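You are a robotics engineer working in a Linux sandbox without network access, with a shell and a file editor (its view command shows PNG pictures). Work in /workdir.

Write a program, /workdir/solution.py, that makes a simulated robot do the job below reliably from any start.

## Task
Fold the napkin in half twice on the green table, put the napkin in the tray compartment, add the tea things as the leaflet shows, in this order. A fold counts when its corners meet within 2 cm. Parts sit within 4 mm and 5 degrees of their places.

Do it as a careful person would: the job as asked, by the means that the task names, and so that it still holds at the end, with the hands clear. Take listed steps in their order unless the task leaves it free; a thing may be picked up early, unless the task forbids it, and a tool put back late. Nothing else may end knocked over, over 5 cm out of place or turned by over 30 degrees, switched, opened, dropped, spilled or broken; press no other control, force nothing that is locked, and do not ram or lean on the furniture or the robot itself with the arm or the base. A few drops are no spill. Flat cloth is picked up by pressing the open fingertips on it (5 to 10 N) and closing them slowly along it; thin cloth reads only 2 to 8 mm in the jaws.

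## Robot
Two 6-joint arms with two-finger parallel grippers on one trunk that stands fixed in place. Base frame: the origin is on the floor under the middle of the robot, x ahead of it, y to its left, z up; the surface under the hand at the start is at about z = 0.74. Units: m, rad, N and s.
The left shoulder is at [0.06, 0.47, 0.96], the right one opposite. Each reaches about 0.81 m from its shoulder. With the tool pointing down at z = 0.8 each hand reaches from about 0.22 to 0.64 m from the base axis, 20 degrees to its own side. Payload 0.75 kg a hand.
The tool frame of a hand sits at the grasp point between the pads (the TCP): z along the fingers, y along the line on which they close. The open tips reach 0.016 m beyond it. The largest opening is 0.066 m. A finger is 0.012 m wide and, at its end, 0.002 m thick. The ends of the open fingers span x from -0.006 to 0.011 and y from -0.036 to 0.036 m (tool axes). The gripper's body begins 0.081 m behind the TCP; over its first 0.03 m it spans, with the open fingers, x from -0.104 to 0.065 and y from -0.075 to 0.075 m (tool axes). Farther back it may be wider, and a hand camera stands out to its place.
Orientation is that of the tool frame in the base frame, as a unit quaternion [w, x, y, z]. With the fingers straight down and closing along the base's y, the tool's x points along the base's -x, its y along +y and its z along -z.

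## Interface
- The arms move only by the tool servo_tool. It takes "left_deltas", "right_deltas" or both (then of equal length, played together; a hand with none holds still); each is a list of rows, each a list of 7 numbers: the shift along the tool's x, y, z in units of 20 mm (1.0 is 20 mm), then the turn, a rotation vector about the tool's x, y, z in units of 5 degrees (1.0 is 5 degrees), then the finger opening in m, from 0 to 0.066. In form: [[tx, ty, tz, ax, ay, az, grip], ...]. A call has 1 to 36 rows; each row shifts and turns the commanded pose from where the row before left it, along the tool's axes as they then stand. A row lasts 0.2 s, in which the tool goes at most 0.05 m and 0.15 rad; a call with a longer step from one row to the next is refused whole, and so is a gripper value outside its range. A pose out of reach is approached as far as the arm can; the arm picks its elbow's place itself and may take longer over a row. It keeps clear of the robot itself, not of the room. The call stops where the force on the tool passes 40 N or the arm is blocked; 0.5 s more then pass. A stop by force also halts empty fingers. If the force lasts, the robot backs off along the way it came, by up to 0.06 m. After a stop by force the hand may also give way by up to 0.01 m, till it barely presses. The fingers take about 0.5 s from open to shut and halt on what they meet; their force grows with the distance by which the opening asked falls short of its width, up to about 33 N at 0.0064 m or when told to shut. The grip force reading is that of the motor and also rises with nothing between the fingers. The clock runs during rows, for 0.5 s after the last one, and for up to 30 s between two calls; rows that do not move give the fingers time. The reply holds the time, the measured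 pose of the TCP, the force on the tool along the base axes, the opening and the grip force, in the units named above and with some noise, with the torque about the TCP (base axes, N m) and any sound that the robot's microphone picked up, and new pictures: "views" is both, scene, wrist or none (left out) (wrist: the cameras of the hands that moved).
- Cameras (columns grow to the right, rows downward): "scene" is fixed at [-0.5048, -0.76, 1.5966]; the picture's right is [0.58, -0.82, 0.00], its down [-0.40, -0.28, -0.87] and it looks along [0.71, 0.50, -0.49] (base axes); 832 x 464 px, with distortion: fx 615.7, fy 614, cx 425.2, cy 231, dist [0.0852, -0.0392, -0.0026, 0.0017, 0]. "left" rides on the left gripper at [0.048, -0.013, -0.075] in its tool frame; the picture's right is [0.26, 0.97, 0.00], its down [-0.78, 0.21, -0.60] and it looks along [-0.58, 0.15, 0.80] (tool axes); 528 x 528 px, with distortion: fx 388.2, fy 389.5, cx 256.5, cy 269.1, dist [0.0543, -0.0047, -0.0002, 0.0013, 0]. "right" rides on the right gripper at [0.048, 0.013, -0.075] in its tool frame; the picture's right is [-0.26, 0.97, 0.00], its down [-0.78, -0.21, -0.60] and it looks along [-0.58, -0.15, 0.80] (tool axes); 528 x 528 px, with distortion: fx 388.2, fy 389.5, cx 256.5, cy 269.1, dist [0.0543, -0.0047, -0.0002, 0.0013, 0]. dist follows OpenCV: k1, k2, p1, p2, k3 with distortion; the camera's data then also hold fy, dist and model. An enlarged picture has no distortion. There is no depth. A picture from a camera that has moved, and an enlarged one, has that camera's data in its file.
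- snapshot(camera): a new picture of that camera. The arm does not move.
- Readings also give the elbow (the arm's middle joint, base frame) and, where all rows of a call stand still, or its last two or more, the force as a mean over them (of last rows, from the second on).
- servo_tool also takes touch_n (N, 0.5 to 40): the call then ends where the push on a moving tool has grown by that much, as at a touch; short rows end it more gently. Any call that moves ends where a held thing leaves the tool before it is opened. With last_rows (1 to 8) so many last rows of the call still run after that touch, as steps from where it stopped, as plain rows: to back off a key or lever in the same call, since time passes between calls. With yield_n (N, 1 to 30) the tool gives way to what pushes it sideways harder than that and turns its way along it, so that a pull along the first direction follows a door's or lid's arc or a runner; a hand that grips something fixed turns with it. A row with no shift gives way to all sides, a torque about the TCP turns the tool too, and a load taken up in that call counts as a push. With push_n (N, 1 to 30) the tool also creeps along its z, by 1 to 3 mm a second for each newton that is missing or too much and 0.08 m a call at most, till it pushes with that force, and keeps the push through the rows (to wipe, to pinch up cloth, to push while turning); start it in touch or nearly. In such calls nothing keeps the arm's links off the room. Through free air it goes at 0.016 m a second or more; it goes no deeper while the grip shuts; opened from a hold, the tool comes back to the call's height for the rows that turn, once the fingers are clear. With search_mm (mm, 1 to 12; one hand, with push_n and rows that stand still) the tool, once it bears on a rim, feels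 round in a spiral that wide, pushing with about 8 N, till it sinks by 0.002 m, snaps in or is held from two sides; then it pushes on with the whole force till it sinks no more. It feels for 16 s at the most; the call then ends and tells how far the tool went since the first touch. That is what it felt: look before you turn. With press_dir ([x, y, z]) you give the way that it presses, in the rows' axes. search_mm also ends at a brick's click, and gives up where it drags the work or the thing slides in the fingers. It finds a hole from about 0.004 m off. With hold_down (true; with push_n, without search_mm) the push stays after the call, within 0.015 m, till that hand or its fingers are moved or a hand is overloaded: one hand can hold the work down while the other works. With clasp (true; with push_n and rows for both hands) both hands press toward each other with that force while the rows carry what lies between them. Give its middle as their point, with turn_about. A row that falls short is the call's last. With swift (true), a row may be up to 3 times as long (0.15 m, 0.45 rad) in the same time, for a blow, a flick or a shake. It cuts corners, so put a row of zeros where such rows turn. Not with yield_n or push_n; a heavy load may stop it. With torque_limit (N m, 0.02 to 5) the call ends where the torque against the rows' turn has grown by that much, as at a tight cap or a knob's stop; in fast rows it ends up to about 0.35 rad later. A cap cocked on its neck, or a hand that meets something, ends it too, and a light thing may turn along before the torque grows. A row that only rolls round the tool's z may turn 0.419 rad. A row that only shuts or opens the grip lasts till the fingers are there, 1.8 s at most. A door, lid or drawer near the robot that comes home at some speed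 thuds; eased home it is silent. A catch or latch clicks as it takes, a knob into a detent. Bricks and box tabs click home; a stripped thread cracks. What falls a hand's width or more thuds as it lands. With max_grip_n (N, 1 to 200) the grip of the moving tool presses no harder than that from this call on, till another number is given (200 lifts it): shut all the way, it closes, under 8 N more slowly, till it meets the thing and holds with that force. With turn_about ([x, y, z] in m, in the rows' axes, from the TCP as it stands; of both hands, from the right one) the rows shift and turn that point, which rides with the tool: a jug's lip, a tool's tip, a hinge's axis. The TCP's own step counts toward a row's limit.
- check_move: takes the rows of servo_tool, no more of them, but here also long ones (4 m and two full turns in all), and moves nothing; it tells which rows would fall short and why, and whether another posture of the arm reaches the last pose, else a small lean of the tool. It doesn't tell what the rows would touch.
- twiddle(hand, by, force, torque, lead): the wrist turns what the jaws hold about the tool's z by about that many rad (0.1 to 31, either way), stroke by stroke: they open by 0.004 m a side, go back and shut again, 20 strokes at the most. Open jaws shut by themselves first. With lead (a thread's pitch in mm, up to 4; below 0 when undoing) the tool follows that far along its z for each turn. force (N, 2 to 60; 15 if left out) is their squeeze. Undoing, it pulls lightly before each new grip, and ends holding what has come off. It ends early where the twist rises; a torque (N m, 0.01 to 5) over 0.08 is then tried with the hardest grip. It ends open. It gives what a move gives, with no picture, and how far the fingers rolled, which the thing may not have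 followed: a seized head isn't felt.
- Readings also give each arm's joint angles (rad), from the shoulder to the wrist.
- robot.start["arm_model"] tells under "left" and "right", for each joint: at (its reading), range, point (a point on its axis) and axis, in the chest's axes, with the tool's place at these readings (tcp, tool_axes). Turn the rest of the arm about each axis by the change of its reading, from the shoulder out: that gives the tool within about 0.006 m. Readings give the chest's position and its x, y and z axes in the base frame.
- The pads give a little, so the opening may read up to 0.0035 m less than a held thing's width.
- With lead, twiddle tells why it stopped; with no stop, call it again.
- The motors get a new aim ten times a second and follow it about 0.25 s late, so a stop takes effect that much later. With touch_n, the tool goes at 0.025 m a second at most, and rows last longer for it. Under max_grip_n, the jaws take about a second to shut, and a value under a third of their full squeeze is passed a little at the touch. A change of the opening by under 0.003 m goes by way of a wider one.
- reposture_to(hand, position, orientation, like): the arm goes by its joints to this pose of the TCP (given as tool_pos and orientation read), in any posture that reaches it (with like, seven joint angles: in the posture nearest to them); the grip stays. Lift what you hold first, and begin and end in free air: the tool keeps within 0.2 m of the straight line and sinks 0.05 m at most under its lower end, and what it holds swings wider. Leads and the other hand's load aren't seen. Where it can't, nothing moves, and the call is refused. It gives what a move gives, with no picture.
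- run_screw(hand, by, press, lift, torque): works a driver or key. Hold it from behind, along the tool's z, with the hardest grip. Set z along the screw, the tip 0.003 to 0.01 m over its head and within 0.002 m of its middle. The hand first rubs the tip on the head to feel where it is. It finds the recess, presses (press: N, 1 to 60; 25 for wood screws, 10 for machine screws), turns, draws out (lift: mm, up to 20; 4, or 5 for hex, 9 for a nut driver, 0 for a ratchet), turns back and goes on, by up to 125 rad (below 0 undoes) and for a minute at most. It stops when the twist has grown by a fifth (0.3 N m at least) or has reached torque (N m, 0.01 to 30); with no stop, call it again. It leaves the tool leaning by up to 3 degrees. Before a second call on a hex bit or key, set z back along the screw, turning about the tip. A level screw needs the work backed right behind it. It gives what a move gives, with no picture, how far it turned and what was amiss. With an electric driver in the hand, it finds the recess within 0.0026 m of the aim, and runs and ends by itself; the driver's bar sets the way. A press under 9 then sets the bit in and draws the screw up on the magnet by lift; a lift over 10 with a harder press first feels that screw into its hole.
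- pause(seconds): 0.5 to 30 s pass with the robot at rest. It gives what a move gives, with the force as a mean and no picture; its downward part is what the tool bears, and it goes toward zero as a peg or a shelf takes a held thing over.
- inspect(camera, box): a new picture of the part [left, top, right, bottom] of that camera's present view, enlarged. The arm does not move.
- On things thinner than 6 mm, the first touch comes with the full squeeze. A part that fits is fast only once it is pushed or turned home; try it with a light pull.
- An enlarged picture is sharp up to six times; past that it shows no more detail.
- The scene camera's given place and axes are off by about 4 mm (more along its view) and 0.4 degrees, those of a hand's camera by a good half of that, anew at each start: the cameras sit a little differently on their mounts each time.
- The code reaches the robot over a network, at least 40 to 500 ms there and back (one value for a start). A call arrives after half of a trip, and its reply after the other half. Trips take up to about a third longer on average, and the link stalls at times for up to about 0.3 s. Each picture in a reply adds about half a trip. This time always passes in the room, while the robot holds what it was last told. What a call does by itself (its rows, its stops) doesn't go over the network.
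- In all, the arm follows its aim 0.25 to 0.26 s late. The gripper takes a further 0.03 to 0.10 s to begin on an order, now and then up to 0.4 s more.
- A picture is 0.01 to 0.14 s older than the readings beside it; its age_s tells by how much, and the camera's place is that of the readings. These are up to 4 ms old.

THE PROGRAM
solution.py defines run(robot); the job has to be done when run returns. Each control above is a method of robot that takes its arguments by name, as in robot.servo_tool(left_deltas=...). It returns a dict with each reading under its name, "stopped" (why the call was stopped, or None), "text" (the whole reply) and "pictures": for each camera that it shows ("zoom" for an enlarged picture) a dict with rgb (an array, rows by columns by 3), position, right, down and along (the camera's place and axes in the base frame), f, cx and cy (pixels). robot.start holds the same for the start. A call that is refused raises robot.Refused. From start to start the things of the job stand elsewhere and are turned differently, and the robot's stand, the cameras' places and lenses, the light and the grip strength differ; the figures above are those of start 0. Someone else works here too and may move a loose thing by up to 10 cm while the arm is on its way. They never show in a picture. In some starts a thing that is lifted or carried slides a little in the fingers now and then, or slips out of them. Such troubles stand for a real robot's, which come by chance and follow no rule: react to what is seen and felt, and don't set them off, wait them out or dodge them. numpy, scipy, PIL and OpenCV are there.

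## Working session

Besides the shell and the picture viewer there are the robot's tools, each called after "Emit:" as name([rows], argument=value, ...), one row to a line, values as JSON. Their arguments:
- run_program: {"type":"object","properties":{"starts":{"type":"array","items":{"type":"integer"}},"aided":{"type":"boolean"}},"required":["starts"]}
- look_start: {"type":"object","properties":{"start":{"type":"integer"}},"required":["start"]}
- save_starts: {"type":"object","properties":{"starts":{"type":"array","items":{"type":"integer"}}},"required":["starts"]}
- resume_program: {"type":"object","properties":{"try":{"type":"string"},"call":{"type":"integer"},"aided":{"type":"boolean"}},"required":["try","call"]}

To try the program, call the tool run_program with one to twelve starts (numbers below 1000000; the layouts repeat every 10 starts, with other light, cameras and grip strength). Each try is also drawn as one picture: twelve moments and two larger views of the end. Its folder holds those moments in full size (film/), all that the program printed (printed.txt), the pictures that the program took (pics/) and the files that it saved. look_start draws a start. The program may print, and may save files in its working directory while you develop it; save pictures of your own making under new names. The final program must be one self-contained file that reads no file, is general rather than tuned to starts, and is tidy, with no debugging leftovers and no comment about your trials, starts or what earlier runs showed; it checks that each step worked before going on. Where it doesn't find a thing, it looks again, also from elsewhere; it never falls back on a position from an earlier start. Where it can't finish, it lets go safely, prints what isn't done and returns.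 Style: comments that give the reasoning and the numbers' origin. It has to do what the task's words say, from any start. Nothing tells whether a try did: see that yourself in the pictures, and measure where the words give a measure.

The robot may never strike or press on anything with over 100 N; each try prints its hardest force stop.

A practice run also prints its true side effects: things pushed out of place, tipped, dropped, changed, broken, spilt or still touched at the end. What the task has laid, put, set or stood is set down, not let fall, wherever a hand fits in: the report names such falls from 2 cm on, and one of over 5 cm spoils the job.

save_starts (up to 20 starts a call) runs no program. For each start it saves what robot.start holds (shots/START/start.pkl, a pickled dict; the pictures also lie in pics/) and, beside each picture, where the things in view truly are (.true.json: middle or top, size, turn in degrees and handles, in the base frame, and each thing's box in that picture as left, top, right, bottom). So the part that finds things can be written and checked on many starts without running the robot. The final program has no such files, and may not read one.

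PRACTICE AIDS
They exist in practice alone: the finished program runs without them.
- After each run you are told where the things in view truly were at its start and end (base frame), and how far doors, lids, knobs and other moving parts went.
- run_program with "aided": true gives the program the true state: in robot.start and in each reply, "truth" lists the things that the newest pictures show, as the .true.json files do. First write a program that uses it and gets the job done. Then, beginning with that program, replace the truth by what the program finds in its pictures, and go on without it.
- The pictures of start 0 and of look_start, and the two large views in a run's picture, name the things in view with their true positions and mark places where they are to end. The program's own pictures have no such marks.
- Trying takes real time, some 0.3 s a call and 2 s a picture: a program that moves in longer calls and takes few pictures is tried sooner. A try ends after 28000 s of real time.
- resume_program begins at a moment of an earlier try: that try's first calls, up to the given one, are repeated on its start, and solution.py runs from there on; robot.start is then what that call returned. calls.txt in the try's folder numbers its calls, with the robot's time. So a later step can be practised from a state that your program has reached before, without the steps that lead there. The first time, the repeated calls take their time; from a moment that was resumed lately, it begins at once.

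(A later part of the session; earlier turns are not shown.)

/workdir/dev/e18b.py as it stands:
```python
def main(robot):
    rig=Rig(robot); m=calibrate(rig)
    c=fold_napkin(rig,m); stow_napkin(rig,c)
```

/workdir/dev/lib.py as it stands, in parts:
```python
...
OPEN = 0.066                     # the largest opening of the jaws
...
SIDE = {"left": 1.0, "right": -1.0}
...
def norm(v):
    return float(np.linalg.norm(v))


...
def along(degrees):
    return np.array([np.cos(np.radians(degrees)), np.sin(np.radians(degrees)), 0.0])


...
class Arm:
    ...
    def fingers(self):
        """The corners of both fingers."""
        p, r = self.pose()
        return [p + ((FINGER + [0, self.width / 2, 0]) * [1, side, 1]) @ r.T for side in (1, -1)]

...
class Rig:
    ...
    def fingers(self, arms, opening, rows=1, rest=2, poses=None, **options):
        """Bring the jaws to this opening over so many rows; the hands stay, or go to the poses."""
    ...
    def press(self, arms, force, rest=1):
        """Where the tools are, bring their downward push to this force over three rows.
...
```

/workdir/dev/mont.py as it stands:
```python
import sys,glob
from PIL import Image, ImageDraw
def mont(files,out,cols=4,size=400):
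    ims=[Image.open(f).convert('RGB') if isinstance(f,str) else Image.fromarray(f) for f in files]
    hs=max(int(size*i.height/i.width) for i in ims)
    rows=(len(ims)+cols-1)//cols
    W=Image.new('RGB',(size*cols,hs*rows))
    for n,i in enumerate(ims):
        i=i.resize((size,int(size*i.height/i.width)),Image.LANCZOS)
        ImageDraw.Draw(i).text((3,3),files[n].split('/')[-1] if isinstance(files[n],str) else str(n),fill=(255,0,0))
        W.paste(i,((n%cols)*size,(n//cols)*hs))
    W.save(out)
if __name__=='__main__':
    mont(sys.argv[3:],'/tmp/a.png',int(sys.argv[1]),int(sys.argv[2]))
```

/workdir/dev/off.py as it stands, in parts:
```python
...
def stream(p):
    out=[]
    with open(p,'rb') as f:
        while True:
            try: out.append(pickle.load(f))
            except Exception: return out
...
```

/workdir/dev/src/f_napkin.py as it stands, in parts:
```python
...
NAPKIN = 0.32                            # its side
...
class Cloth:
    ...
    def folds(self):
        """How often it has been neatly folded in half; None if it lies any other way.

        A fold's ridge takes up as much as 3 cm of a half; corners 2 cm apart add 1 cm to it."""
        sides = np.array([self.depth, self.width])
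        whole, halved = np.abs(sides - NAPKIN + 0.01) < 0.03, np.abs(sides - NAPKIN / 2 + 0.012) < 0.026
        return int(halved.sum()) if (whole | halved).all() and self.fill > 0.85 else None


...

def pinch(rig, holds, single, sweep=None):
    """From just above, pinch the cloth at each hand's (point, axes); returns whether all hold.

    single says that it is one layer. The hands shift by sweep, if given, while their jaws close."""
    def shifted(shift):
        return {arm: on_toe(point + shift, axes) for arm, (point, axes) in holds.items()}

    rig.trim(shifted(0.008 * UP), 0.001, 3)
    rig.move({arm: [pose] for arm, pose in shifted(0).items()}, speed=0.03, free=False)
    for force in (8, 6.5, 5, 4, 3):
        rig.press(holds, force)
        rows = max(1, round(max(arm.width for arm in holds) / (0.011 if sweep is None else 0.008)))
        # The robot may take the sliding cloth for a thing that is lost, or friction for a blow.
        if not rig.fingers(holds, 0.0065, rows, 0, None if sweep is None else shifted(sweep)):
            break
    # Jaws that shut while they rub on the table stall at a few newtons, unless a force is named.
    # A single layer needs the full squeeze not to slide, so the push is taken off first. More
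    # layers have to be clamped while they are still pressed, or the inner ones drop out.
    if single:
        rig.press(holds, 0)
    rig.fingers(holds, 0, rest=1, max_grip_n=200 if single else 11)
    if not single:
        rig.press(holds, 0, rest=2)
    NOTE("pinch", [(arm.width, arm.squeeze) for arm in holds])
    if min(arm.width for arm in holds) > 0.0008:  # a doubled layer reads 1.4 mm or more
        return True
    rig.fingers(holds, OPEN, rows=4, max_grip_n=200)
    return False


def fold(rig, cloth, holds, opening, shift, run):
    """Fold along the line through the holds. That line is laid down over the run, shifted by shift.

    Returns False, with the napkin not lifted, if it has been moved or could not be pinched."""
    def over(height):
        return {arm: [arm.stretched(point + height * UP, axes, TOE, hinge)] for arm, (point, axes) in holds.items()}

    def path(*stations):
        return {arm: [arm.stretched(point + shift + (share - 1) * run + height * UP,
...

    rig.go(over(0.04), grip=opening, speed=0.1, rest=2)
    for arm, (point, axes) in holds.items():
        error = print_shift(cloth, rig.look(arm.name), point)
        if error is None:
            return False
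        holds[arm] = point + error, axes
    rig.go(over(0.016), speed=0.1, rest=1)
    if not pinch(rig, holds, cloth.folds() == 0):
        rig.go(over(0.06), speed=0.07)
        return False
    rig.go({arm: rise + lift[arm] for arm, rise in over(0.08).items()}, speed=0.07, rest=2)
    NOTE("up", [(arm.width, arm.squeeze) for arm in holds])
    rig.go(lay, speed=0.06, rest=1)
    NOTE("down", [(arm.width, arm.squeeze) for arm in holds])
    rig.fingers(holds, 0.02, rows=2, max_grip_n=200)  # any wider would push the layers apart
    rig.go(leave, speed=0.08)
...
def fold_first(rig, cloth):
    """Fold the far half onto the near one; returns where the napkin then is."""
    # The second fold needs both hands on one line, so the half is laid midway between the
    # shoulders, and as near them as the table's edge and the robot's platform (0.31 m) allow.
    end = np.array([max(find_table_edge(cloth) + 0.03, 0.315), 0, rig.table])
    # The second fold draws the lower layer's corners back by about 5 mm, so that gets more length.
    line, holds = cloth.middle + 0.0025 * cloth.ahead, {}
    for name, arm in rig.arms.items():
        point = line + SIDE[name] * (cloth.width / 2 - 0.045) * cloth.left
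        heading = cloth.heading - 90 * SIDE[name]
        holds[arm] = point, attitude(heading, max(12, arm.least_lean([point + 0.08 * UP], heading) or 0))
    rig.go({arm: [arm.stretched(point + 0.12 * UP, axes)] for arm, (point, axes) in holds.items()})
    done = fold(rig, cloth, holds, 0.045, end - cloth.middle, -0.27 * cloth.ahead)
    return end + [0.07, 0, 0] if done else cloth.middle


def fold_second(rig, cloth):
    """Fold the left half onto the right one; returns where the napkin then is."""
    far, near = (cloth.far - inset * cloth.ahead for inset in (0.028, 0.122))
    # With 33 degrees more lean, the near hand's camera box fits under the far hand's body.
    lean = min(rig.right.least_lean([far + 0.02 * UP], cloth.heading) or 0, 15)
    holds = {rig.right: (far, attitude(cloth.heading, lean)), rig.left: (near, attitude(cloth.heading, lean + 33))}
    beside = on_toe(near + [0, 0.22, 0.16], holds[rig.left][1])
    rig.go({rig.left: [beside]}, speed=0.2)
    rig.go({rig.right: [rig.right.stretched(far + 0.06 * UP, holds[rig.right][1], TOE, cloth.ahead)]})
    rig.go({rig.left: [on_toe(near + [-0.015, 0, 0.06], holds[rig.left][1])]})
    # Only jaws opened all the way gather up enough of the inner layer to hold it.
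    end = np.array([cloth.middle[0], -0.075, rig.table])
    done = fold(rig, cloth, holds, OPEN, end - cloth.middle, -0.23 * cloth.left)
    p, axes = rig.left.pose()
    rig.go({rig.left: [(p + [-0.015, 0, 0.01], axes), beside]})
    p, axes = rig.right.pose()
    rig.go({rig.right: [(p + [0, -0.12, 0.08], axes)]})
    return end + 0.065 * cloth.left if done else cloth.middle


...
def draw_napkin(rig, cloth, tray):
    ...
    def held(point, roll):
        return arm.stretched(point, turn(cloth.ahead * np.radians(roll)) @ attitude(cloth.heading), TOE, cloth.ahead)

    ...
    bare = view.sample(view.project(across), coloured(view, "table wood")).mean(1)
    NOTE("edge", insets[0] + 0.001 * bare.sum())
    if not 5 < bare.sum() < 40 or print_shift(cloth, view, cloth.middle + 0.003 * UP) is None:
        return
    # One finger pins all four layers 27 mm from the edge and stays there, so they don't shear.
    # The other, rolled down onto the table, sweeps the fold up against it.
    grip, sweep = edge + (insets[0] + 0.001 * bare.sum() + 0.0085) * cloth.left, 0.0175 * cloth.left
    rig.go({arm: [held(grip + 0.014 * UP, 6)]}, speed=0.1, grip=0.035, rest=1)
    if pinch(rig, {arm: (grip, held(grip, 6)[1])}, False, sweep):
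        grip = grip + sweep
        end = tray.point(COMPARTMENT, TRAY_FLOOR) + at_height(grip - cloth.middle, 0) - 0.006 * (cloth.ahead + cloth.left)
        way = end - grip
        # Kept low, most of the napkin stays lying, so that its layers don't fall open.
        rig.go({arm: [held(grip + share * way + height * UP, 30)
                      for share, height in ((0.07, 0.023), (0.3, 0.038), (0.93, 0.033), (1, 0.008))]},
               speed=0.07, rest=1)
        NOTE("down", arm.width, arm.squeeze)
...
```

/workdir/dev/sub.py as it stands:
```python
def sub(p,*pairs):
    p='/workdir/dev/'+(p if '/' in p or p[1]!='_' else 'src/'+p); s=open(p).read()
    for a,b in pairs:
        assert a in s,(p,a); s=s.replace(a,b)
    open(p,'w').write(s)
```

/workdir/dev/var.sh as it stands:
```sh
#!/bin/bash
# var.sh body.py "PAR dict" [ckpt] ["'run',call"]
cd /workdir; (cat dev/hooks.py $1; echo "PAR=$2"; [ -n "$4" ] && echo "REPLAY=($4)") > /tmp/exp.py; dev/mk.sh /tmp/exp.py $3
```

```bash
cd /workdir; cat dev/stage2.py | head -20; python3 dev/stage2.py 054 050; grep -h STOPPED runs/054_*/log.txt runs/050_*/log.txt | cut -c1-170
```

```text
exec(open('/workdir/dev/off.py').read())
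import re
f=lambda v:','.join('%3d'%round(x) for x in v)
for pre in sys.argv[1:]:
 for d in sorted(glob.glob('/workdir/runs/%s*'%pre)):
  calls=stream(d+'/calls.pkl'); L=open(d+'/log.txt').read()
  def C(n):
      t=[t for t in calls[n][2].get('truth') or [] if t['name']=='napkin']
      return (np.array(t[0]['own_corners'])-[0,0,.74])*1e3
  up=[int(x) for x in re.findall(r'\[(\d+) \d+s\] up',L)][-1]; dn=[int(x) for x in re.findall(r'\[(\d+) \d+s\] down \[',L)][-1]; c=C(up)
  o=d[14:17]+d[23:]+' up '+' '.join('%d:%s'%(k,f(c[k]-c.mean(0)*[1,1,0])) for k in (3,0,1,2))
  for n in (dn,dn+2):
      c=C(n); o+=' || %s |%s |%s'%(f((c[3]-c[0])[:2]),f((c[2]-c[1])[:2]),f((c[0]-c[1])[:2]))
  print(o)
05440 up 3: -2,  9, 33 0: -4, 10, 21 1:  4, -4, 24 2:  2,-15, 22 ||   0, -9 |  0, -1 | -4,  5 ||   0, -9 |  0, -1 | -3,  5
05441 up 3: -1, 19, 35 0:  2, 18, 37 1: -5,-14, 15 2:  4,-24, 23 ||  -6,  0 | 17,-11 | 17,-12 ||  -4,  0 | 17,-11 | 16,-12
05442 up 3: -2, 18, 36 0: -1,  6, 27 1: -1,  0, 20 2:  3,-23, 24 ||  -1, -7 |  7, -6 |  3, -1 ||  -1, -6 |  7, -6 |  3, -2
05443 up 3: -5, 19, 29 0: -4, -5, 20 1:  6, -7, 23 2:  2, -7, 18 ||  -3, -4 |  0, -2 | -5,  6 ||  -3, -5 |  0, -2 | -5,  6
05444 up 3: -1, 19, 29 0:  6,  1, 28 1: -8, -5, 11 2:  3,-16, 23 ||  -6,  0 | 15,-14 | 14,-12 ||  -6,  0 | 15,-13 | 14,-11
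05445 up 3: -9, 23, 31 0:  4,  3, 27 1:  7, -6, 24 2: -1,-20, 28 || -13,  0 | -3, -8 |  0,  0 || -14,  0 | -3, -9 |  0, -1
05446 up 3:  2, 16, 35 0:  4,  3, 30 1: -8, -2, 16 2:  2,-17, 27 ||  -3, -2 | 15,-14 |  9, -6 ||  -3, -3 | 15,-14 |  9, -6
05447 up 3: -6, 22, 53 0:  6, 14, 53 1: -2,-12, 36 2:  2,-23, 54 || -12,  2 | 14,-17 | 14,-10 || -13,  4 | 13,-19 | 15,-11
05448 up 3:  1, 14, 41 0: -1, 14, 31 1: -1,-10, 30 2:  0,-18, 30 ||   2, -8 |  5, -4 |  9,  4 ||   2, -7 |  5, -4 |  9,  4
05449 up 3:  0, 10, 35 0: -1,  4, 25 1:  0, -6, 23 2:  0, -8, 23 ||   2, -7 |  1, -3 | -5,  4 ||   1, -6 |  0, -3 | -5,  4
05030 up 3:  3, 23, 30 0: -6, 14, 14 1: -2,-15, 21 2:  5,-22, 23 ||  13,-13 | 10, -3 |  2,  8 ||  12,-12 | 10, -2 |  2,  9
05031 up 3:  4,  9, 39 0: -4,  6, 25 1:  2, -6, 28 2: -2,-10, 21 ||   8, -9 | -3,  2 | -7,  8 ||   6, -8 | -2,  2 | -6,  8
05032 up 3: -1, 12, 36 0:  1, 12, 31 1: -4,  4, 24 2:  3,-28, 21 ||  -2, -5 |  0, -5 | -1,  0 ||  -2, -4 |  0, -4 | -1,  0
05033 up 3:  4, 18, 26 0: -2,  2, 11 1:  6,-10, 19 2: -6,-10, 11 ||   7,-10 |-11,  4 | -9, 15 ||   7,-12 |-11,  4 | -9, 15
05034 up 3:  1, 12, 22 0: -3,  7, 15 1:  5,-10, 17 2: -3,-10,  9 ||   4, -6 | -4,  4 | -7,  7 ||   3, -6 | -3,  3 | -7,  7
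05035 up 3:  2,  6, 31 0: -6,  4, 16 1:  2, -4, 18 2:  2, -6, 19 ||   8,-13 |  1, -4 | -7,  6 ||   7,-13 |  2, -4 | -6,  6
05036 up 3: -1,  8, 31 0:  3,  7, 28 1: -4, -7, 12 2:  1, -8, 20 ||  -4, -4 | 16,-15 | 11, -9 ||  -4, -4 | 17,-15 | 11, -9
05038 up 3:  1, 18, 25 0:  1, -4, 16 1:  3, -4, 18 2: -6, -9, 15 ||   2, -9 | -7, -1 | -3,  7 ||   1, -8 | -5, -2 | -3,  7
[80 161s] STOPPED stopped in row 3 (right hand): the force on the tool passed its limit at 40 N (the readings are from after the stop); the commanded pose is now the meas
[79 165s] STOPPED stopped in row 3 (right hand): the force on the tool passed its limit at 40 N (the readings are from after the stop); the commanded pose is now the meas
[75 136s] STOPPED stopped in row 6 (right hand): the held thing left the tool; the commanded pose is now the measured one
[178 365s] STOPPED stopped in row 12 (left hand): the held thing left the tool; the commanded pose is now the measured one
[208 387s] STOPPED stopped in row 9 (right hand): the held thing left the tool; the commanded pose is now the measured one
[80 175s] STOPPED stopped in row 3 (right hand): the force on the tool passed its limit at 40 N (the readings are from after the stop); the commanded pose is now the meas
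[95 191s] STOPPED stopped in row 11 (left hand): the held thing left the tool; the commanded pose is now the measured one
[130 263s] STOPPED stopped in row 12 (right hand): the held thing left the tool; the commanded pose is now the measured one
[166 306s] STOPPED stopped in row 4 (left hand): the force on the tool passed its limit at 40 N (the readings are from after the stop); the commanded pose is now the meas
```

```bash
cd /workdir; python3 dev/mont.py 6 260 $(for s in 40 41 44 46 47 49; do ls runs/054_start$s/s0*cloth.png | tail -1; done) $(for s in 40 41 44 46 47 49; do ls runs/054_start$s/s*tray.png | sed -n 2p; done)
```

```text
(no output)
```

View /tmp/a.png

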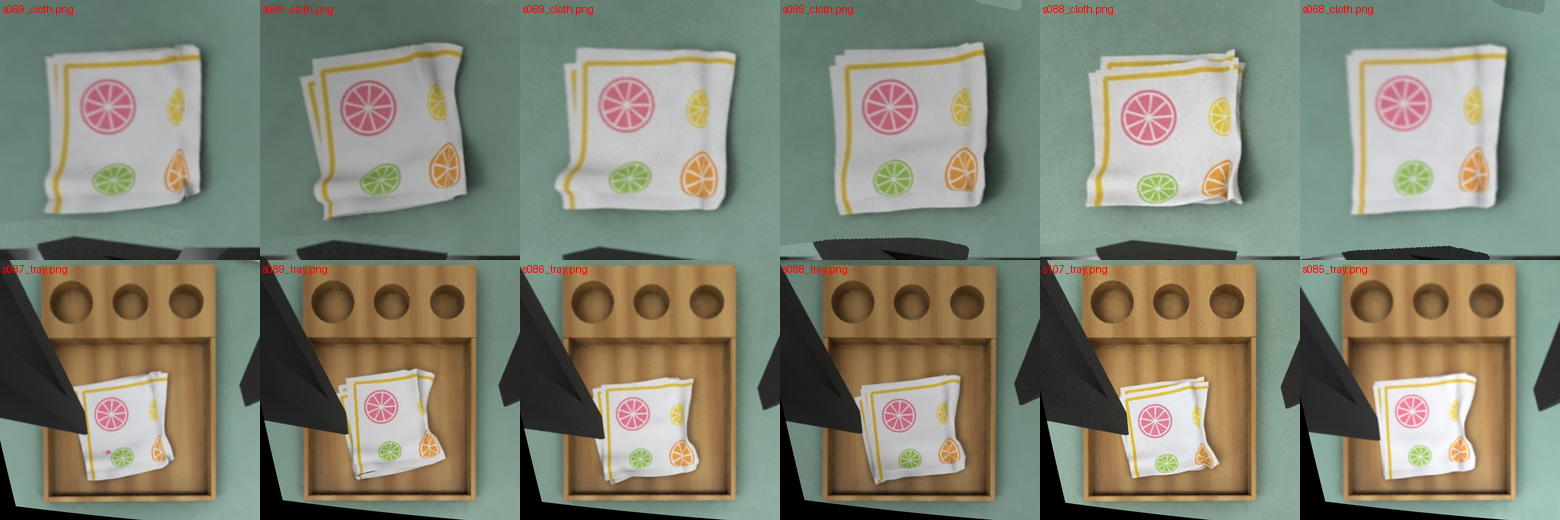

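```bash
cd /workdir; cat > dev/stage5.py <<'E'
exec(open('/workdir/dev/off.py').read())
import re
f=lambda v:','.join('%3d'%round(x) for x in v)
for pre in sys.argv[1:]:
 for d in sorted(glob.glob('/workdir/runs/%s*'%pre)):
  try:
    calls=stream(d+'/calls.pkl'); L=open(d+'/log.txt').read()
    def C(n):
      while True:
        t=[t for t in calls[n][2].get('truth') or [] if t['name']=='napkin']
        if t: return (np.array(t[0]['own_corners'])-[0,0,.74])*1e3
        n-=1
    N=lambda k:[int(x) for x in re.findall(r'\[(\d+) \d+s\] '+k,L)]
    e=N('edge')[-1]; p=N('pinch')[-1]; dn=N('down')[-1]; st=N('stowed')[-1]
    o=d[14:17]+d[23:]
    for n in (e,p,dn,st):
        c=C(n); o+=' || %s|%s|%s'%(f((c[3]-c[0])[:2]),f((c[2]-c[1])[:2]),f((c[0]-c[1])[:2]))
    print(o,'=%d'%np.linalg.norm(c[:,None]-c,axis=2).max(),'w%.1f'%(calls[p][2]['right_grip_width']*1e3),'F',f(calls[p-3][2]['right_force']),f(calls[p-2][2]['right_force']))
  except Exception as e: pass
E
python3 dev/stage5.py 054 050; python3 - <<'E'
exec(open('/workdir/dev/off.py').read())
for d,a in (('054_start41',77),('054_start46',76)):
    c=stream('/workdir/runs/%s/calls.pkl'%d)
    for n in range(a,a+8): r=c[n][2]; print(n,r['right_tool_pos'],r['right_force'],r['right_grip_width'],r['right_grip_force'],r['right_joint angles'][3])
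E
```

```text
05440 ||   0, -9|  0, -1| -3,  5 ||   0,-10|  1, -1| -3,  6 ||   1,-11|  1,  1| -2,  5 ||   2,-11|  0,  0| -3,  4 =11 w2.3 F   8,  8, 14  -6,-11,  8
05441 ||  -4, -1| 17,-11| 16,-12 ||  -3, -2| 16,-11| 16,-11 ||   0, -6| 12, -5| 23,-17 ||   0, -5| 12, -4| 23,-16 =31 w2.4 F   6,  9, -2  -9,-12,  3
05442 ||  -1, -6|  7, -6|  3, -2 ||  -3, -3|  7, -7|  3, -2 ||  -2, -5|  9, -4|  4, -2 ||  -1, -6|  9, -4|  3,  0 =10 w2.1 F  -1, -1, 14  -4, -9, 11
05443 ||  -3, -5|  0, -2| -5,  6 ||  -4, -4|  0, -2| -4,  6 ||   2, -9|  0, -1| -2,  5 ||   1, -8|  0,  0| -2,  5 =8 w2.0 F   5,  3, 14  -1, -5, 11
05444 ||  -6,  0| 15,-13| 14,-11 ||  -5, -1| 16,-14| 14,-12 ||   5,-13| 17,-14| 17,-11 ||   5,-14| 17,-14| 17,-11 =33 w1.9 F  -3, -5, 13  -6,-10, 13
05445 || -14,  0| -3, -9|  0, -1 || -14,  0| -3, -7|  0, -1 ||  -9, -9| -1, -9|  2, -4 ||  -9, -9| -1, -9|  2, -4 =14 w1.7 F  -8, -8, 12  -2, -5, 11
05446 ||  -3, -3| 15,-14|  9, -6 ||  -3, -4| 15,-14| 10, -6 ||   2, -9| 18,-10| 12, -8 ||   1, -8| 18,-11| 12, -9 =21 w2.2 F   6,  8, -2  -8,-10,  3
05447 || -13,  4| 13,-19| 15,-11 || -13,  2| 15,-22| 15, -9 || -12,  0| 18,-20| 18,-11 || -12,  0| 18,-20| 17,-11 =26 w2.2 F  -1, -2, 13  -3, -7, 12
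05449 ||   1, -6|  0, -3| -5,  4 ||   0, -5|  1, -3| -5,  4 ||   3,-10|  1, -4| -5,  2 ||   5,-10|  1, -4| -6,  2 =11 w2.0 F   6,  6, 18  -6,-12, 13
05030 ||  12,-12| 10, -2|  2,  9 ||  11,-10| 10, -3|  2, 10 ||  10, -9|  7,  2|  3,  9 ||  10, -9|  7,  2|  3,  9 =13 w2.1 F  -8, -9,  5  -5, -7, 10
05031 ||   6, -8| -2,  2| -6,  8 ||   5, -7| -1,  2| -6,  9 ||   8,-10| -6,  9| -4,  8 ||   8,-10| -6,  8| -4,  8 =14 w2.2 F   8, 10,  4   8,  9, -2
05032 ||  -2, -4|  0, -4| -1,  0 ||  -2, -7|  1, -5| -1,  1 ||   2, -9|  2, -4| -1,  0 ||   2, -9|  2, -4|  0,  0 =9 w2.1 F  -7,-11,  5   0, -2,  9
05033 ||   7,-12|-11,  4| -9, 15 ||   6,-11| -8,  3| -8, 15 ||   5,-12| -4,  0| -8, 14 ||   6,-12| -4,  0| -8, 14 =16 w2.2 F   0, -1,  6   2,  1, 16
05034 ||   3, -6| -3,  3| -7,  7 ||   2, -5| -3,  3| -8,  8 ||   3, -7| -5,  8| -8,  8 ||   3, -6| -5,  8| -8,  8 =11 w2.3 F  -8,-10,  4  -2, -5,  9
05035 ||   7,-13|  2, -4| -6,  6 ||   7,-14|  3, -5| -5,  6 ||   9,-15|  2, -2| -7,  5 ||   9,-13|  2, -2| -6,  5 =16 w2.1 F  -1, -2,  4   0,  0, 11
05036 ||  -4, -4| 17,-15| 11, -9 ||  -3, -5| 18,-16| 11, -9 ||   0,-10| 19,-16|  9,-10 ||   1, -9| 18,-16|  8,-10 =24 w1.9 F   0,  1,  4  -2, -2, 10
05038 ||   1, -8| -5, -2| -3,  7 ||   0, -8| -3, -2| -3,  8 ||   3,-12| -6,  3| -3,  7 ||   3,-10| -6,  3| -3,  7 =10 w2.2 F  -1, -1,  4   6,  5, 12
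77 [0.3662, -0.0824, 0.7654] [-8.9, -10.2, 4.5] 0.035 0.0 1.501
78 [0.3675, -0.0817, 0.7586] [-1.7, -2.3, 7.2] 0.035 0.3 1.499
79 [0.3676, -0.0818, 0.7585] [-2.6, -3.0, 16.8] 0.035 0.1 1.501
80 [0.368, -0.0789, 0.7577] [7.0, 10.6, 2.7] 0.0133 0.1 1.471
81 [0.3677, -0.0805, 0.7576] [6.2, 9.1, -2.2] 0.0136 0.9 1.482
82 [0.3653, -0.0698, 0.7606] [-9.0, -12.2, 3.2] 0.007 0.0 1.45
83 [0.3652, -0.0693, 0.7607] [-7.8, -11.1, 3.7] 0.0024 10.5 1.45
84 [0.3667, -0.0673, 0.7627] [-6.8, -9.3, 0.7] 0.0024 10.5 1.44
76 [0.3624, -0.0855, 0.7688] [-5.6, -7.5, 4.2] 0.0344 0.0 1.566
77 [0.3628, -0.0858, 0.7601] [-7.1, -7.3, 4.8] 0.0344 0.1 1.566
78 [0.363, -0.0857, 0.7592] [2.2, 2.7, 13.7] 0.0342 0.1 1.564
79 [0.3638, -0.0844, 0.7581] [7.9, 11.4, 0.7] 0.0129 1.1 1.536
80 [0.3634, -0.0906, 0.7584] [6.0, 7.6, -1.8] 0.0126 0.1 1.553
81 [0.3608, -0.0755, 0.7618] [-8.1, -10.0, 3.3] 0.0056 0.0 1.517
82 [0.3612, -0.0749, 0.7617] [-7.5, -10.7, 3.1] 0.0022 10.0 1.511
83 [0.3613, -0.0741, 0.7622] [-5.3, -6.1, -0.7] 0.0022 10.4 1.51
```

```bash
cd /workdir/dev; cp -r src src_054; diff <(sed -n '/^def pinch/,/^def fold(/p' src_050b/f_napkin.py) <(sed -n '/^def pinch/,/^def fold(/p' src/f_napkin.py) | grep '^<'; python3 - <<'E'
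from sub import sub
sub('f_napkin.py',
('''        whole, halved = np.abs(sides - NAPKIN + 0.01) < 0.03, np.abs(sides - NAPKIN / 2 + 0.012) < 0.026''',
 '''        whole, halved = np.abs(sides - NAPKIN + 0.01) < 0.03, np.abs(sides - NAPKIN / 2 + 0.003) < 0.035'''),
('''        A fold's ridge takes up as much as 3 cm of a half; corners 2 cm apart add 1 cm to it."""''',
 '''        A fold's ridge takes up as much as 3 cm of a half; lying askew adds as much to it."""'''),
('''def pinch(rig, holds, single, sweep=None):''','''def pinch(rig, holds, squeeze, sweep=None):'''),
('''    single says that it is one layer. The hands shift by sweep, if given, while their jaws close."""''',
 '''    The hands shift by sweep, if given, while their jaws close."""'''),
('''    # Jaws that shut while they rub on the table stall at a few newtons, unless a force is named.
    # A single layer needs the full squeeze not to slide, so the push is taken off first. More
    # layers have to be clamped while they are still pressed, or the inner ones drop out.
    if single:
        rig.press(holds, 0)
    rig.fingers(holds, 0, rest=1, max_grip_n=200 if single else 11)
    if not single:
        rig.press(holds, 0, rest=2)
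''','''    # The ridge has to be clamped while the fingers still press, or it sinks out of the jaws.
    # Jaws that rub on the table stall at a few newtons, unless their force is named.
    rig.fingers(holds, 0, rest=1, max_grip_n=squeeze)
    rig.press(holds, 0, rest=2)
'''),
('def fold(rig, cloth, holds, opening, shift, run):','def fold(rig, cloth, holds, opening, squeeze, shift, run):'),
('pinch(rig, holds, cloth.folds() == 0)','pinch(rig, holds, squeeze)'),
('fold(rig, cloth, holds, 0.045, end','fold(rig, cloth, holds, 0.045, 25, end'),
('fold(rig, cloth, holds, OPEN, end','fold(rig, cloth, holds, OPEN, 11, end'),
('held(grip, 6)[1])}, False, sweep)','held(grip, 6)[1])}, 11, sweep)'),
('''    # The second fold draws the lower layer's corners back by about 5 mm, so that gets more length.
    line, holds = cloth.middle + 0.0025 * cloth.ahead, {}
    for name, arm in rig.arms.items():
        point = line + SIDE[name] * (cloth.width / 2 - 0.045) * cloth.left
''','''    # The second fold draws the lower layer's corners back by about 5 mm, so that gets more length.
    # If its right hem stuck out, the table would catch it there and drag it out; a line turned
    # by 0.6 degrees covers that hem by 3 mm.
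    line, holds = cloth.middle + 0.0035 * cloth.ahead, {}
    for name, arm in rig.arms.items():
        point = line + SIDE[name] * (cloth.width / 2 - 0.045) * along(cloth.heading + 90.6)
'''))
E
cd ..; dev/var.sh dev/e18b.py "dict(watch=0)"
```

```text
<     opening, force = max(arm.grip for arm in holds), 8
<     for _ in range(5):
<         if not rig.fingers(holds, 0.0065 * single, rows, int(sweep is not None),
<                            None if sweep is None else shifted(sweep)):
<         force *= 0.8
<     # Jaws that shut while they rub on the table stall at a few newtons, and a single layer
<     # would slide in them. More layers have to be clamped at once, or the inner ones drop out.
<     rig.press(holds, 0, rest=2 - single)
<         rig.fingers(holds, 0, rest=1)
<     rig.press(holds, force)
<     rig.fingers(holds, opening, rows=4)  # pressing, which spreads the cloth again
<     rig.press(holds, 0)
```

Emit:
run_program(starts=[40,41,42,43,44,45,46,47,48,49], aided=true)

```text
start 40: the program ran to its end; ended at 187 s after 89 calls; force stops 1, the hardest at 40 N; side effects: none; picture: runs/056_start40/film.png
truly, at the start (base frame, m): napkin middle [0.474, 0.04, 0.74], its own corners [[0.306, 0.191, 0.74], [0.323, -0.128, 0.74], [0.642, -0.112, 0.74], [0.625, 0.208, 0.74]], 100% lying open; green table top [0.614, 0.0, 0.74], turned -90.0 degrees; tray compartment top [0.418, -0.315, 0.746], turned -90.0 degrees; pink tea beaker middle [0.648, 0.395, 0.785], turned -105.0 degrees; steel tea strainer middle [0.472, 0.388, 0.773], turned -102.0 degrees; panda lid middle [0.336, 0.433, 0.759], turned -76.0 degrees; green tea caddy middle [0.578, 0.281, 0.771], turned -62.0 degrees; yellow sugar pot middle [0.427,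 0.282, 0.766], turned -114.0 degrees; yellow sugar lid middle [0.343, 0.269, 0.755], turned -60.0 degrees; bamboo tea tray middle [0.466, -0.315, 0.752], turned -90.0 degrees
truly, at the end (base frame, m): napkin middle [0.405, -0.316, 0.75], its own corners [[0.466, -0.236, 0.747], [0.461, -0.227, 0.746], [0.472, -0.235, 0.746], [0.465, -0.238, 0.748]], 21% lying open; green table top [0.614, 0.0, 0.74], turned -90.0 degrees; tray compartment top [0.418, -0.315, 0.746], turned -90.0 degrees; pink tea beaker middle [0.648, 0.395, 0.785], turned -105.0 degrees; steel tea strainer middle [0.472, 0.388, 0.773], turned -102.0 degrees; panda lid middle [0.336, 0.433, 0.759], turned -76.0 degrees; green tea caddy middle [0.578, 0.281, 0.771], turned -62.0 degrees; yellow sugar pot middle [0.427, 0.282, 0.766], turned -114.0 degrees; yellow sugar lid middle [0.343, 0.269, 0.755], turned -60.0 degrees; bamboo tea tray middle [0.466, -0.315, 0.752], turned -90.0 degrees

start 41: the program ran to its end; ended at 190 s after 88 calls; force stops 0; side effects: none; picture: runs/056_start41/film.png
truly, at the start (base frame, m): napkin middle [0.474, 0.04, 0.74], its own corners [[0.306, 0.191, 0.74], [0.323, -0.128, 0.74], [0.642, -0.112, 0.74], [0.625, 0.208, 0.74]], 100% lying open; green table top [0.614, 0.0, 0.74], turned -90.0 degrees; tray compartment top [0.418, -0.315, 0.746], turned -90.0 degrees; pink tea beaker middle [0.69, 0.318, 0.785], turned -56.0 degrees; steel tea strainer middle [0.537, 0.449, 0.773], turned -92.0 degrees; panda lid middle [0.315, 0.407, 0.759], turned -72.0 degrees; green tea caddy middle [0.692, 0.175, 0.771], turned -94.0 degrees; yellow sugar pot middle [0.556, 0.322, 0.766], turned -77.0 degrees; yellow sugar lid middle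 [0.475, 0.317, 0.755], turned -106.0 degrees; bamboo tea tray middle [0.466, -0.315, 0.752], turned -90.0 degrees
truly, at the end (base frame, m): napkin middle [0.408, -0.32, 0.749], its own corners [[0.479, -0.239, 0.747], [0.478, -0.245, 0.747], [0.474, -0.246, 0.746], [0.479, -0.246, 0.748]], 21% lying open; green table top [0.614, 0.0, 0.74], turned -90.0 degrees; tray compartment top [0.418, -0.315, 0.746], turned -90.0 degrees; pink tea beaker middle [0.69, 0.318, 0.785], turned -56.0 degrees; steel tea strainer middle [0.537, 0.449, 0.773], turned -92.0 degrees; panda lid middle [0.315, 0.407, 0.759], turned -72.0 degrees; green tea caddy middle [0.692, 0.175, 0.771], turned -94.0 degrees; yellow sugar pot middle [0.556, 0.322, 0.766], turned -77.0 degrees; yellow sugar lid middle [0.475, 0.317, 0.755], turned -106.0 degrees; bamboo tea tray middle [0.466, -0.315, 0.752], turned -90.0 degrees

start 42: the program ran to its end; ended at 157 s after 87 calls; force stops 1, the hardest at 40 N; side effects: none; picture: runs/056_start42/film.png
truly, at the start (base frame, m): napkin middle [0.474, 0.04, 0.74], its own corners [[0.306, 0.191, 0.74], [0.323, -0.128, 0.74], [0.642, -0.111, 0.74], [0.625, 0.208, 0.74]], 100% lying open; green table top [0.614, 0.0, 0.74], turned -90.0 degrees; tray compartment top [0.418, -0.315, 0.746], turned -90.0 degrees; pink tea beaker middle [0.648, 0.398, 0.785], turned -102.0 degrees; steel tea strainer middle [0.431, 0.388, 0.773], turned -56.0 degrees; panda lid middle [0.322, 0.419, 0.759], turned -69.0 degrees; green tea caddy middle [0.679, 0.177, 0.771], turned -85.0 degrees; yellow sugar pot middle [0.558, 0.32, 0.766], turned -127.0 degrees; yellow sugar lid middle [0.328, 0.297, 0.755], turned -123.0 degrees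; pink sticker tin middle [0.384, 1.035, 0.748], turned -6.0 degrees
truly, at the end (base frame, m): napkin middle [0.409, -0.315, 0.749], its own corners [[0.472, -0.226, 0.747], [0.474, -0.231, 0.746], [0.461, -0.229, 0.746], [0.464, -0.234, 0.748]], 22% lying open; green table top [0.614, 0.0, 0.74], turned -90.0 degrees; tray compartment top [0.418, -0.315, 0.746], turned -90.0 degrees; pink tea beaker middle [0.648, 0.398, 0.785], turned -102.0 degrees; steel tea strainer middle [0.431, 0.388, 0.773], turned -56.0 degrees; green tea caddy middle [0.679, 0.177, 0.771], turned -85.0 degrees; yellow sugar pot middle [0.558, 0.32, 0.766], turned -127.0 degrees; yellow sugar lid middle [0.328, 0.297, 0.755], turned -123.0 degrees; bamboo tea tray middle [0.466, -0.315, 0.752], turned -90.0 degrees

start 43: the program ran to its end; ended at 156 s after 88 calls; force stops 1, the hardest at 40 N; side effects: none; picture: runs/056_start43/film.png
truly, at the start (base frame, m): napkin middle [0.474, 0.04, 0.74], its own corners [[0.306, 0.191, 0.74], [0.323, -0.128, 0.74], [0.642, -0.112, 0.74], [0.625, 0.208, 0.74]], 100% lying open; green table top [0.614, 0.0, 0.74], turned -90.0 degrees; tray compartment top [0.418, -0.315, 0.746], turned -90.0 degrees; pink tea beaker middle [0.556, 0.407, 0.785], turned -96.0 degrees; steel tea strainer middle [0.455, 0.405, 0.773], turned -81.0 degrees; panda lid middle [0.361, 0.439, 0.759], turned -78.0 degrees; green tea caddy middle [0.702, 0.286, 0.771], turned -100.0 degrees; yellow sugar pot middle [0.455, 0.327, 0.766], turned -74.0 degrees; yellow sugar lid middle [0.329, 0.306, 0.755], turned -61.0 degrees
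truly, at the end (base frame, m): napkin middle [0.41, -0.312, 0.749], its own corners [[0.486, -0.231, 0.748], [0.478, -0.234, 0.746], [0.462, -0.227, 0.746], [0.478, -0.235, 0.748]], 22% lying open; green table top [0.614, 0.0, 0.74], turned -90.0 degrees; tray compartment top [0.418, -0.315, 0.746], turned -90.0 degrees; pink tea beaker middle [0.556, 0.407, 0.785], turned -96.0 degrees; steel tea strainer middle [0.455, 0.405, 0.773], turned -81.0 degrees; panda lid middle [0.361, 0.439, 0.759], turned -78.0 degrees; yellow sugar pot middle [0.455, 0.327, 0.766], turned -74.0 degrees; yellow sugar lid middle [0.329, 0.306, 0.755], turned -61.0 degrees; bamboo tea tray middle [0.466, -0.315, 0.752], turned -90.0 degrees

start 44: the program ran to its end; ended at 180 s after 88 calls; force stops 0; side effects: none; picture: runs/056_start44/film.png
truly, at the start (base frame, m): napkin middle [0.474, 0.04, 0.74], its own corners [[0.306, 0.191, 0.74], [0.323, -0.128, 0.74], [0.642, -0.112, 0.74], [0.625, 0.208, 0.74]], 100% lying open; green table top [0.614, 0.0, 0.74], turned -90.0 degrees; tray compartment top [0.418, -0.315, 0.746], turned -90.0 degrees; pink tea beaker middle [0.71, 0.292, 0.785], turned -128.0 degrees; steel tea strainer middle [0.466, 0.376, 0.773], turned -95.0 degrees; panda lid middle [0.334, 0.383, 0.759], turned -76.0 degrees; green tea caddy middle [0.618, 0.296, 0.771], turned -114.0 degrees; yellow sugar pot middle [0.498, 0.294, 0.766], turned -117.0 degrees; yellow sugar lid middle [0.408, 0.267, 0.755], turned -85.0 degrees; bamboo tea tray middle [0.466, -0.315, 0.752], turned -90.0 degrees; pink sticker tin middle [0.384, 1.035, 0.748], turned -6.0 degrees; yellow crayon pack middle [0.524, 1.03, 0.748], turned 5.0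 degrees
truly, at the end (base frame, m): napkin middle [0.405, -0.323, 0.75], its own corners [[0.467, -0.238, 0.748], [0.481, -0.251, 0.747], [0.473, -0.245, 0.747], [0.468, -0.245, 0.748]], 20% lying open; green table top [0.614, 0.0, 0.74], turned -90.0 degrees; tray compartment top [0.418, -0.315, 0.746], turned -90.0 degrees; pink tea beaker middle [0.71, 0.292, 0.785], turned -128.0 degrees; steel tea strainer middle [0.466, 0.376, 0.773], turned -95.0 degrees; panda lid middle [0.334, 0.383, 0.759], turned -76.0 degrees; green tea caddy middle [0.618, 0.296, 0.771], turned -114.0 degrees; yellow sugar pot middle [0.498, 0.294, 0.766], turned -117.0 degrees; yellow sugar lid middle [0.408, 0.267, 0.755], turned -85.0 degrees; bamboo tea tray middle [0.466, -0.315, 0.752], turned -90.0 degrees

start 45: the program ran to its end; ended at 186 s after 85 calls; force stops 0; side effects: none; picture: runs/056_start45/film.png
truly, at the start (base frame, m): napkin middle [0.474, 0.04, 0.74], its own corners [[0.306, 0.191, 0.74], [0.323, -0.128, 0.74], [0.642, -0.111, 0.74], [0.625, 0.208, 0.74]], 100% lying open; green table top [0.614, 0.0, 0.74], turned -90.0 degrees; tray compartment top [0.418, -0.315, 0.746], turned -90.0 degrees; pink tea beaker middle [0.688, 0.424, 0.785], turned -65.0 degrees; steel tea strainer middle [0.447, 0.383, 0.773], turned -95.0 degrees; panda lid middle [0.341, 0.453, 0.759], turned -100.0 degrees; green tea caddy middle [0.634, 0.325, 0.771], turned -69.0 degrees; yellow sugar pot middle [0.551, 0.292, 0.766], turned -106.0 degrees; yellow sugar lid middle [0.313, 0.313, 0.755], turned -55.0 degrees; bamboo tea tray middle [0.466, -0.315, 0.752], turned -90.0 degrees
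truly, at the end (base frame, m): napkin middle [0.406, -0.317, 0.749], its own corners [[0.472, -0.229, 0.747], [0.474, -0.241, 0.746], [0.467, -0.237, 0.746], [0.471, -0.237, 0.748]], 21% lying open; green table top [0.614, 0.0, 0.74], turned -90.0 degrees; tray compartment top [0.418, -0.315, 0.746], turned -90.0 degrees; pink tea beaker middle [0.688, 0.424, 0.785], turned -65.0 degrees; steel tea strainer middle [0.447, 0.383, 0.773], turned -95.0 degrees; panda lid middle [0.341, 0.453, 0.759], turned -100.0 degrees; green tea caddy middle [0.634, 0.325, 0.771], turned -69.0 degrees; yellow sugar pot middle [0.551, 0.292, 0.766], turned -106.0 degrees; yellow sugar lid middle [0.313, 0.313, 0.755], turned -55.0 degrees; bamboo tea tray middle [0.466, -0.315, 0.752], turned -90.0 degrees

start 46: the program ran to its end; ended at 193 s after 88 calls; force stops 1, the hardest at 40 N; side effects: none; picture: runs/056_start46/film.png
truly, at the start (base frame, m): napkin middle [0.474, 0.04, 0.74], its own corners [[0.306, 0.191, 0.74], [0.323, -0.128, 0.74], [0.642, -0.112, 0.74], [0.625, 0.208, 0.74]], 100% lying open; green table top [0.614, 0.0, 0.74], turned -90.0 degrees; tray compartment top [0.418, -0.315, 0.746], turned -90.0 degrees; pink tea beaker middle [0.613, 0.382, 0.785], turned -85.0 degrees; steel tea strainer middle [0.499, 0.394, 0.773], turned -53.0 degrees; panda lid middle [0.314, 0.399, 0.759], turned -66.0 degrees; green tea caddy middle [0.637, 0.272, 0.771], turned -109.0 degrees; yellow sugar pot middle [0.549, 0.305, 0.766], turned -92.0 degrees; yellow sugar lid middle [0.319, 0.262, 0.755], turned -98.0 degrees; bamboo tea tray middle [0.466, -0.315, 0.752], turned -90.0 degrees
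truly, at the end (base frame, m): napkin middle [0.408, -0.318, 0.75], its own corners [[0.473, -0.231, 0.747], [0.473, -0.239, 0.746], [0.466, -0.236, 0.746], [0.478, -0.246, 0.748]], 21% lying open; green table top [0.614, 0.0, 0.74], turned -90.0 degrees; tray compartment top [0.418, -0.315, 0.746], turned -90.0 degrees; pink tea beaker middle [0.613, 0.382, 0.785], turned -85.0 degrees; steel tea strainer middle [0.499, 0.394, 0.773], turned -53.0 degrees; panda lid middle [0.314, 0.399, 0.759], turned -66.0 degrees; green tea caddy middle [0.637, 0.272, 0.771], turned -109.0 degrees; yellow sugar lid middle [0.319, 0.262, 0.755], turned -98.0 degrees; bamboo tea tray middle [0.466, -0.315, 0.752], turned -90.0 degrees

start 47: the program ran to its end; ended at 181 s after 86 calls; force stops 0; side effects: none; picture: runs/056_start47/film.png
truly, at the start (base frame, m): napkin middle [0.474, 0.04, 0.74], its own corners [[0.306, 0.191, 0.74], [0.323, -0.128, 0.74], [0.642, -0.112, 0.74], [0.625, 0.208, 0.74]], 100% lying open; green table top [0.614, 0.0, 0.74], turned -90.0 degrees; tray compartment top [0.418, -0.315, 0.746], turned -90.0 degrees; pink tea beaker middle [0.653, 0.32, 0.785], turned -66.0 degrees; steel tea strainer middle [0.476, 0.462, 0.773], turned -65.0 degrees; panda lid middle [0.352, 0.458, 0.759], turned -77.0 degrees; green tea caddy middle [0.695, 0.218, 0.771], turned -115.0 degrees; yellow sugar pot middle [0.521, 0.311, 0.766], turned -124.0 degrees; yellow sugar lid middle [0.407, 0.279, 0.755], turned -113.0 degrees; bamboo tea tray middle [0.466, -0.315, 0.752], turned -90.0 degrees
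truly, at the end (base frame, m): napkin middle [0.403, -0.321, 0.749], its own corners [[0.479, -0.249, 0.747], [0.454, -0.231, 0.746], [0.474, -0.243, 0.746], [0.473, -0.248, 0.748]], 21% lying open; green table top [0.614, 0.0, 0.74], turned -90.0 degrees; tray compartment top [0.418, -0.315, 0.746], turned -90.0 degrees; pink tea beaker middle [0.653, 0.32, 0.785], turned -66.0 degrees; steel tea strainer middle [0.476, 0.462, 0.773], turned -65.0 degrees; panda lid middle [0.352, 0.458, 0.759], turned -77.0 degrees; green tea caddy middle [0.695, 0.218, 0.771], turned -115.0 degrees; yellow sugar lid middle [0.407, 0.279, 0.755], turned -113.0 degrees; bamboo tea tray middle [0.466, -0.315, 0.752], turned -90.0 degrees

start 48: the program ran to its end; ended at 156 s after 84 calls; force stops 0; side effects: none; picture: runs/056_start48/film.png
truly, at the start (base frame, m): napkin middle [0.524, 0.04, 0.74], its own corners [[0.356, 0.191, 0.74], [0.373, -0.128, 0.74], [0.692, -0.112, 0.74], [0.675, 0.208, 0.74]], 100% lying open; green table top [0.664, 0.0, 0.74], turned -90.0 degrees; tray compartment top [0.468, -0.315, 0.746], turned -90.0 degrees; pink tea beaker middle [0.713, 0.334, 0.785], turned -111.0 degrees; steel tea strainer middle [0.618, 0.33, 0.773], turned -75.0 degrees; panda lid middle [0.391, 0.447, 0.759], turned -68.0 degrees; green tea caddy middle [0.643, 0.245, 0.771], turned -85.0 degrees; yellow sugar pot middle [0.53, 0.33, 0.766], turned -115.0 degrees; yellow sugar lid middle [0.438, 0.332, 0.755], turned -86.0 degrees; bamboo tea tray middle [0.516, -0.315, 0.752], turned -90.0 degrees
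truly, at the end (base frame, m): napkin middle [0.453, -0.321, 0.749], its own corners [[0.497, -0.222, 0.747], [0.498, -0.229, 0.747], [0.491, -0.226, 0.746], [0.503, -0.237, 0.748]], 21% lying open; green table top [0.664, 0.0, 0.74], turned -90.0 degrees; tray compartment top [0.468, -0.315, 0.746], turned -90.0 degrees; pink tea beaker middle [0.713, 0.334, 0.785], turned -111.0 degrees; steel tea strainer middle [0.618, 0.33, 0.773], turned -75.0 degrees; panda lid middle [0.391, 0.447, 0.759], turned -68.0 degrees; green tea caddy middle [0.643, 0.245, 0.771], turned -85.0 degrees; yellow sugar pot middle [0.53, 0.33, 0.766], turned -115.0 degrees; yellow sugar lid middle [0.438, 0.332, 0.755], turned -86.0 degrees; bamboo tea tray middle [0.516, -0.315, 0.752], turned -90.0 degrees

start 49: the program ran to its end; ended at 166 s after 88 calls; force stops 0; side effects: none; picture: runs/056_start49/film.png
truly, at the start (base frame, m): napkin middle [0.474, 0.04, 0.74], its own corners [[0.306, 0.191, 0.74], [0.323, -0.128, 0.74], [0.642, -0.112, 0.74], [0.625, 0.208, 0.74]], 100% lying open; green table top [0.614, 0.0, 0.74], turned -90.0 degrees; tray compartment top [0.418, -0.315, 0.746], turned -90.0 degrees; pink tea beaker middle [0.564, 0.424, 0.785], turned -96.0 degrees; steel tea strainer middle [0.458, 0.449, 0.773], turned -102.0 degrees; panda lid middle [0.45, 0.297, 0.759], turned -70.0 degrees; green tea caddy middle [0.674, 0.174, 0.771], turned -107.0 degrees; yellow sugar pot middle [0.569, 0.339, 0.766], turned -99.0 degrees; yellow sugar lid middle [0.317, 0.316, 0.755], turned -110.0 degrees; bamboo tea tray middle [0.466, -0.315, 0.752], turned -90.0 degrees
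truly, at the end (base frame, m): napkin middle [0.399, -0.314, 0.749], its own corners [[0.464, -0.224, 0.748], [0.463, -0.229, 0.747], [0.455, -0.23, 0.746], [0.456, -0.235, 0.748]], 21% lying open; green table top [0.614, 0.0, 0.74], turned -90.0 degrees; tray compartment top [0.418, -0.315, 0.746], turned -90.0 degrees; pink tea beaker middle [0.564, 0.424, 0.785], turned -96.0 degrees; steel tea strainer middle [0.458, 0.449, 0.773], turned -102.0 degrees; panda lid middle [0.45, 0.297, 0.759], turned -70.0 degrees; green tea caddy middle [0.674, 0.174, 0.771], turned -107.0 degrees; yellow sugar pot middle [0.569, 0.339, 0.766], turned -99.0 degrees; yellow sugar lid middle [0.317, 0.316, 0.755], turned -110.0 degrees; bamboo tea tray middle [0.466, -0.315, 0.752], turned -90.0 degrees
```

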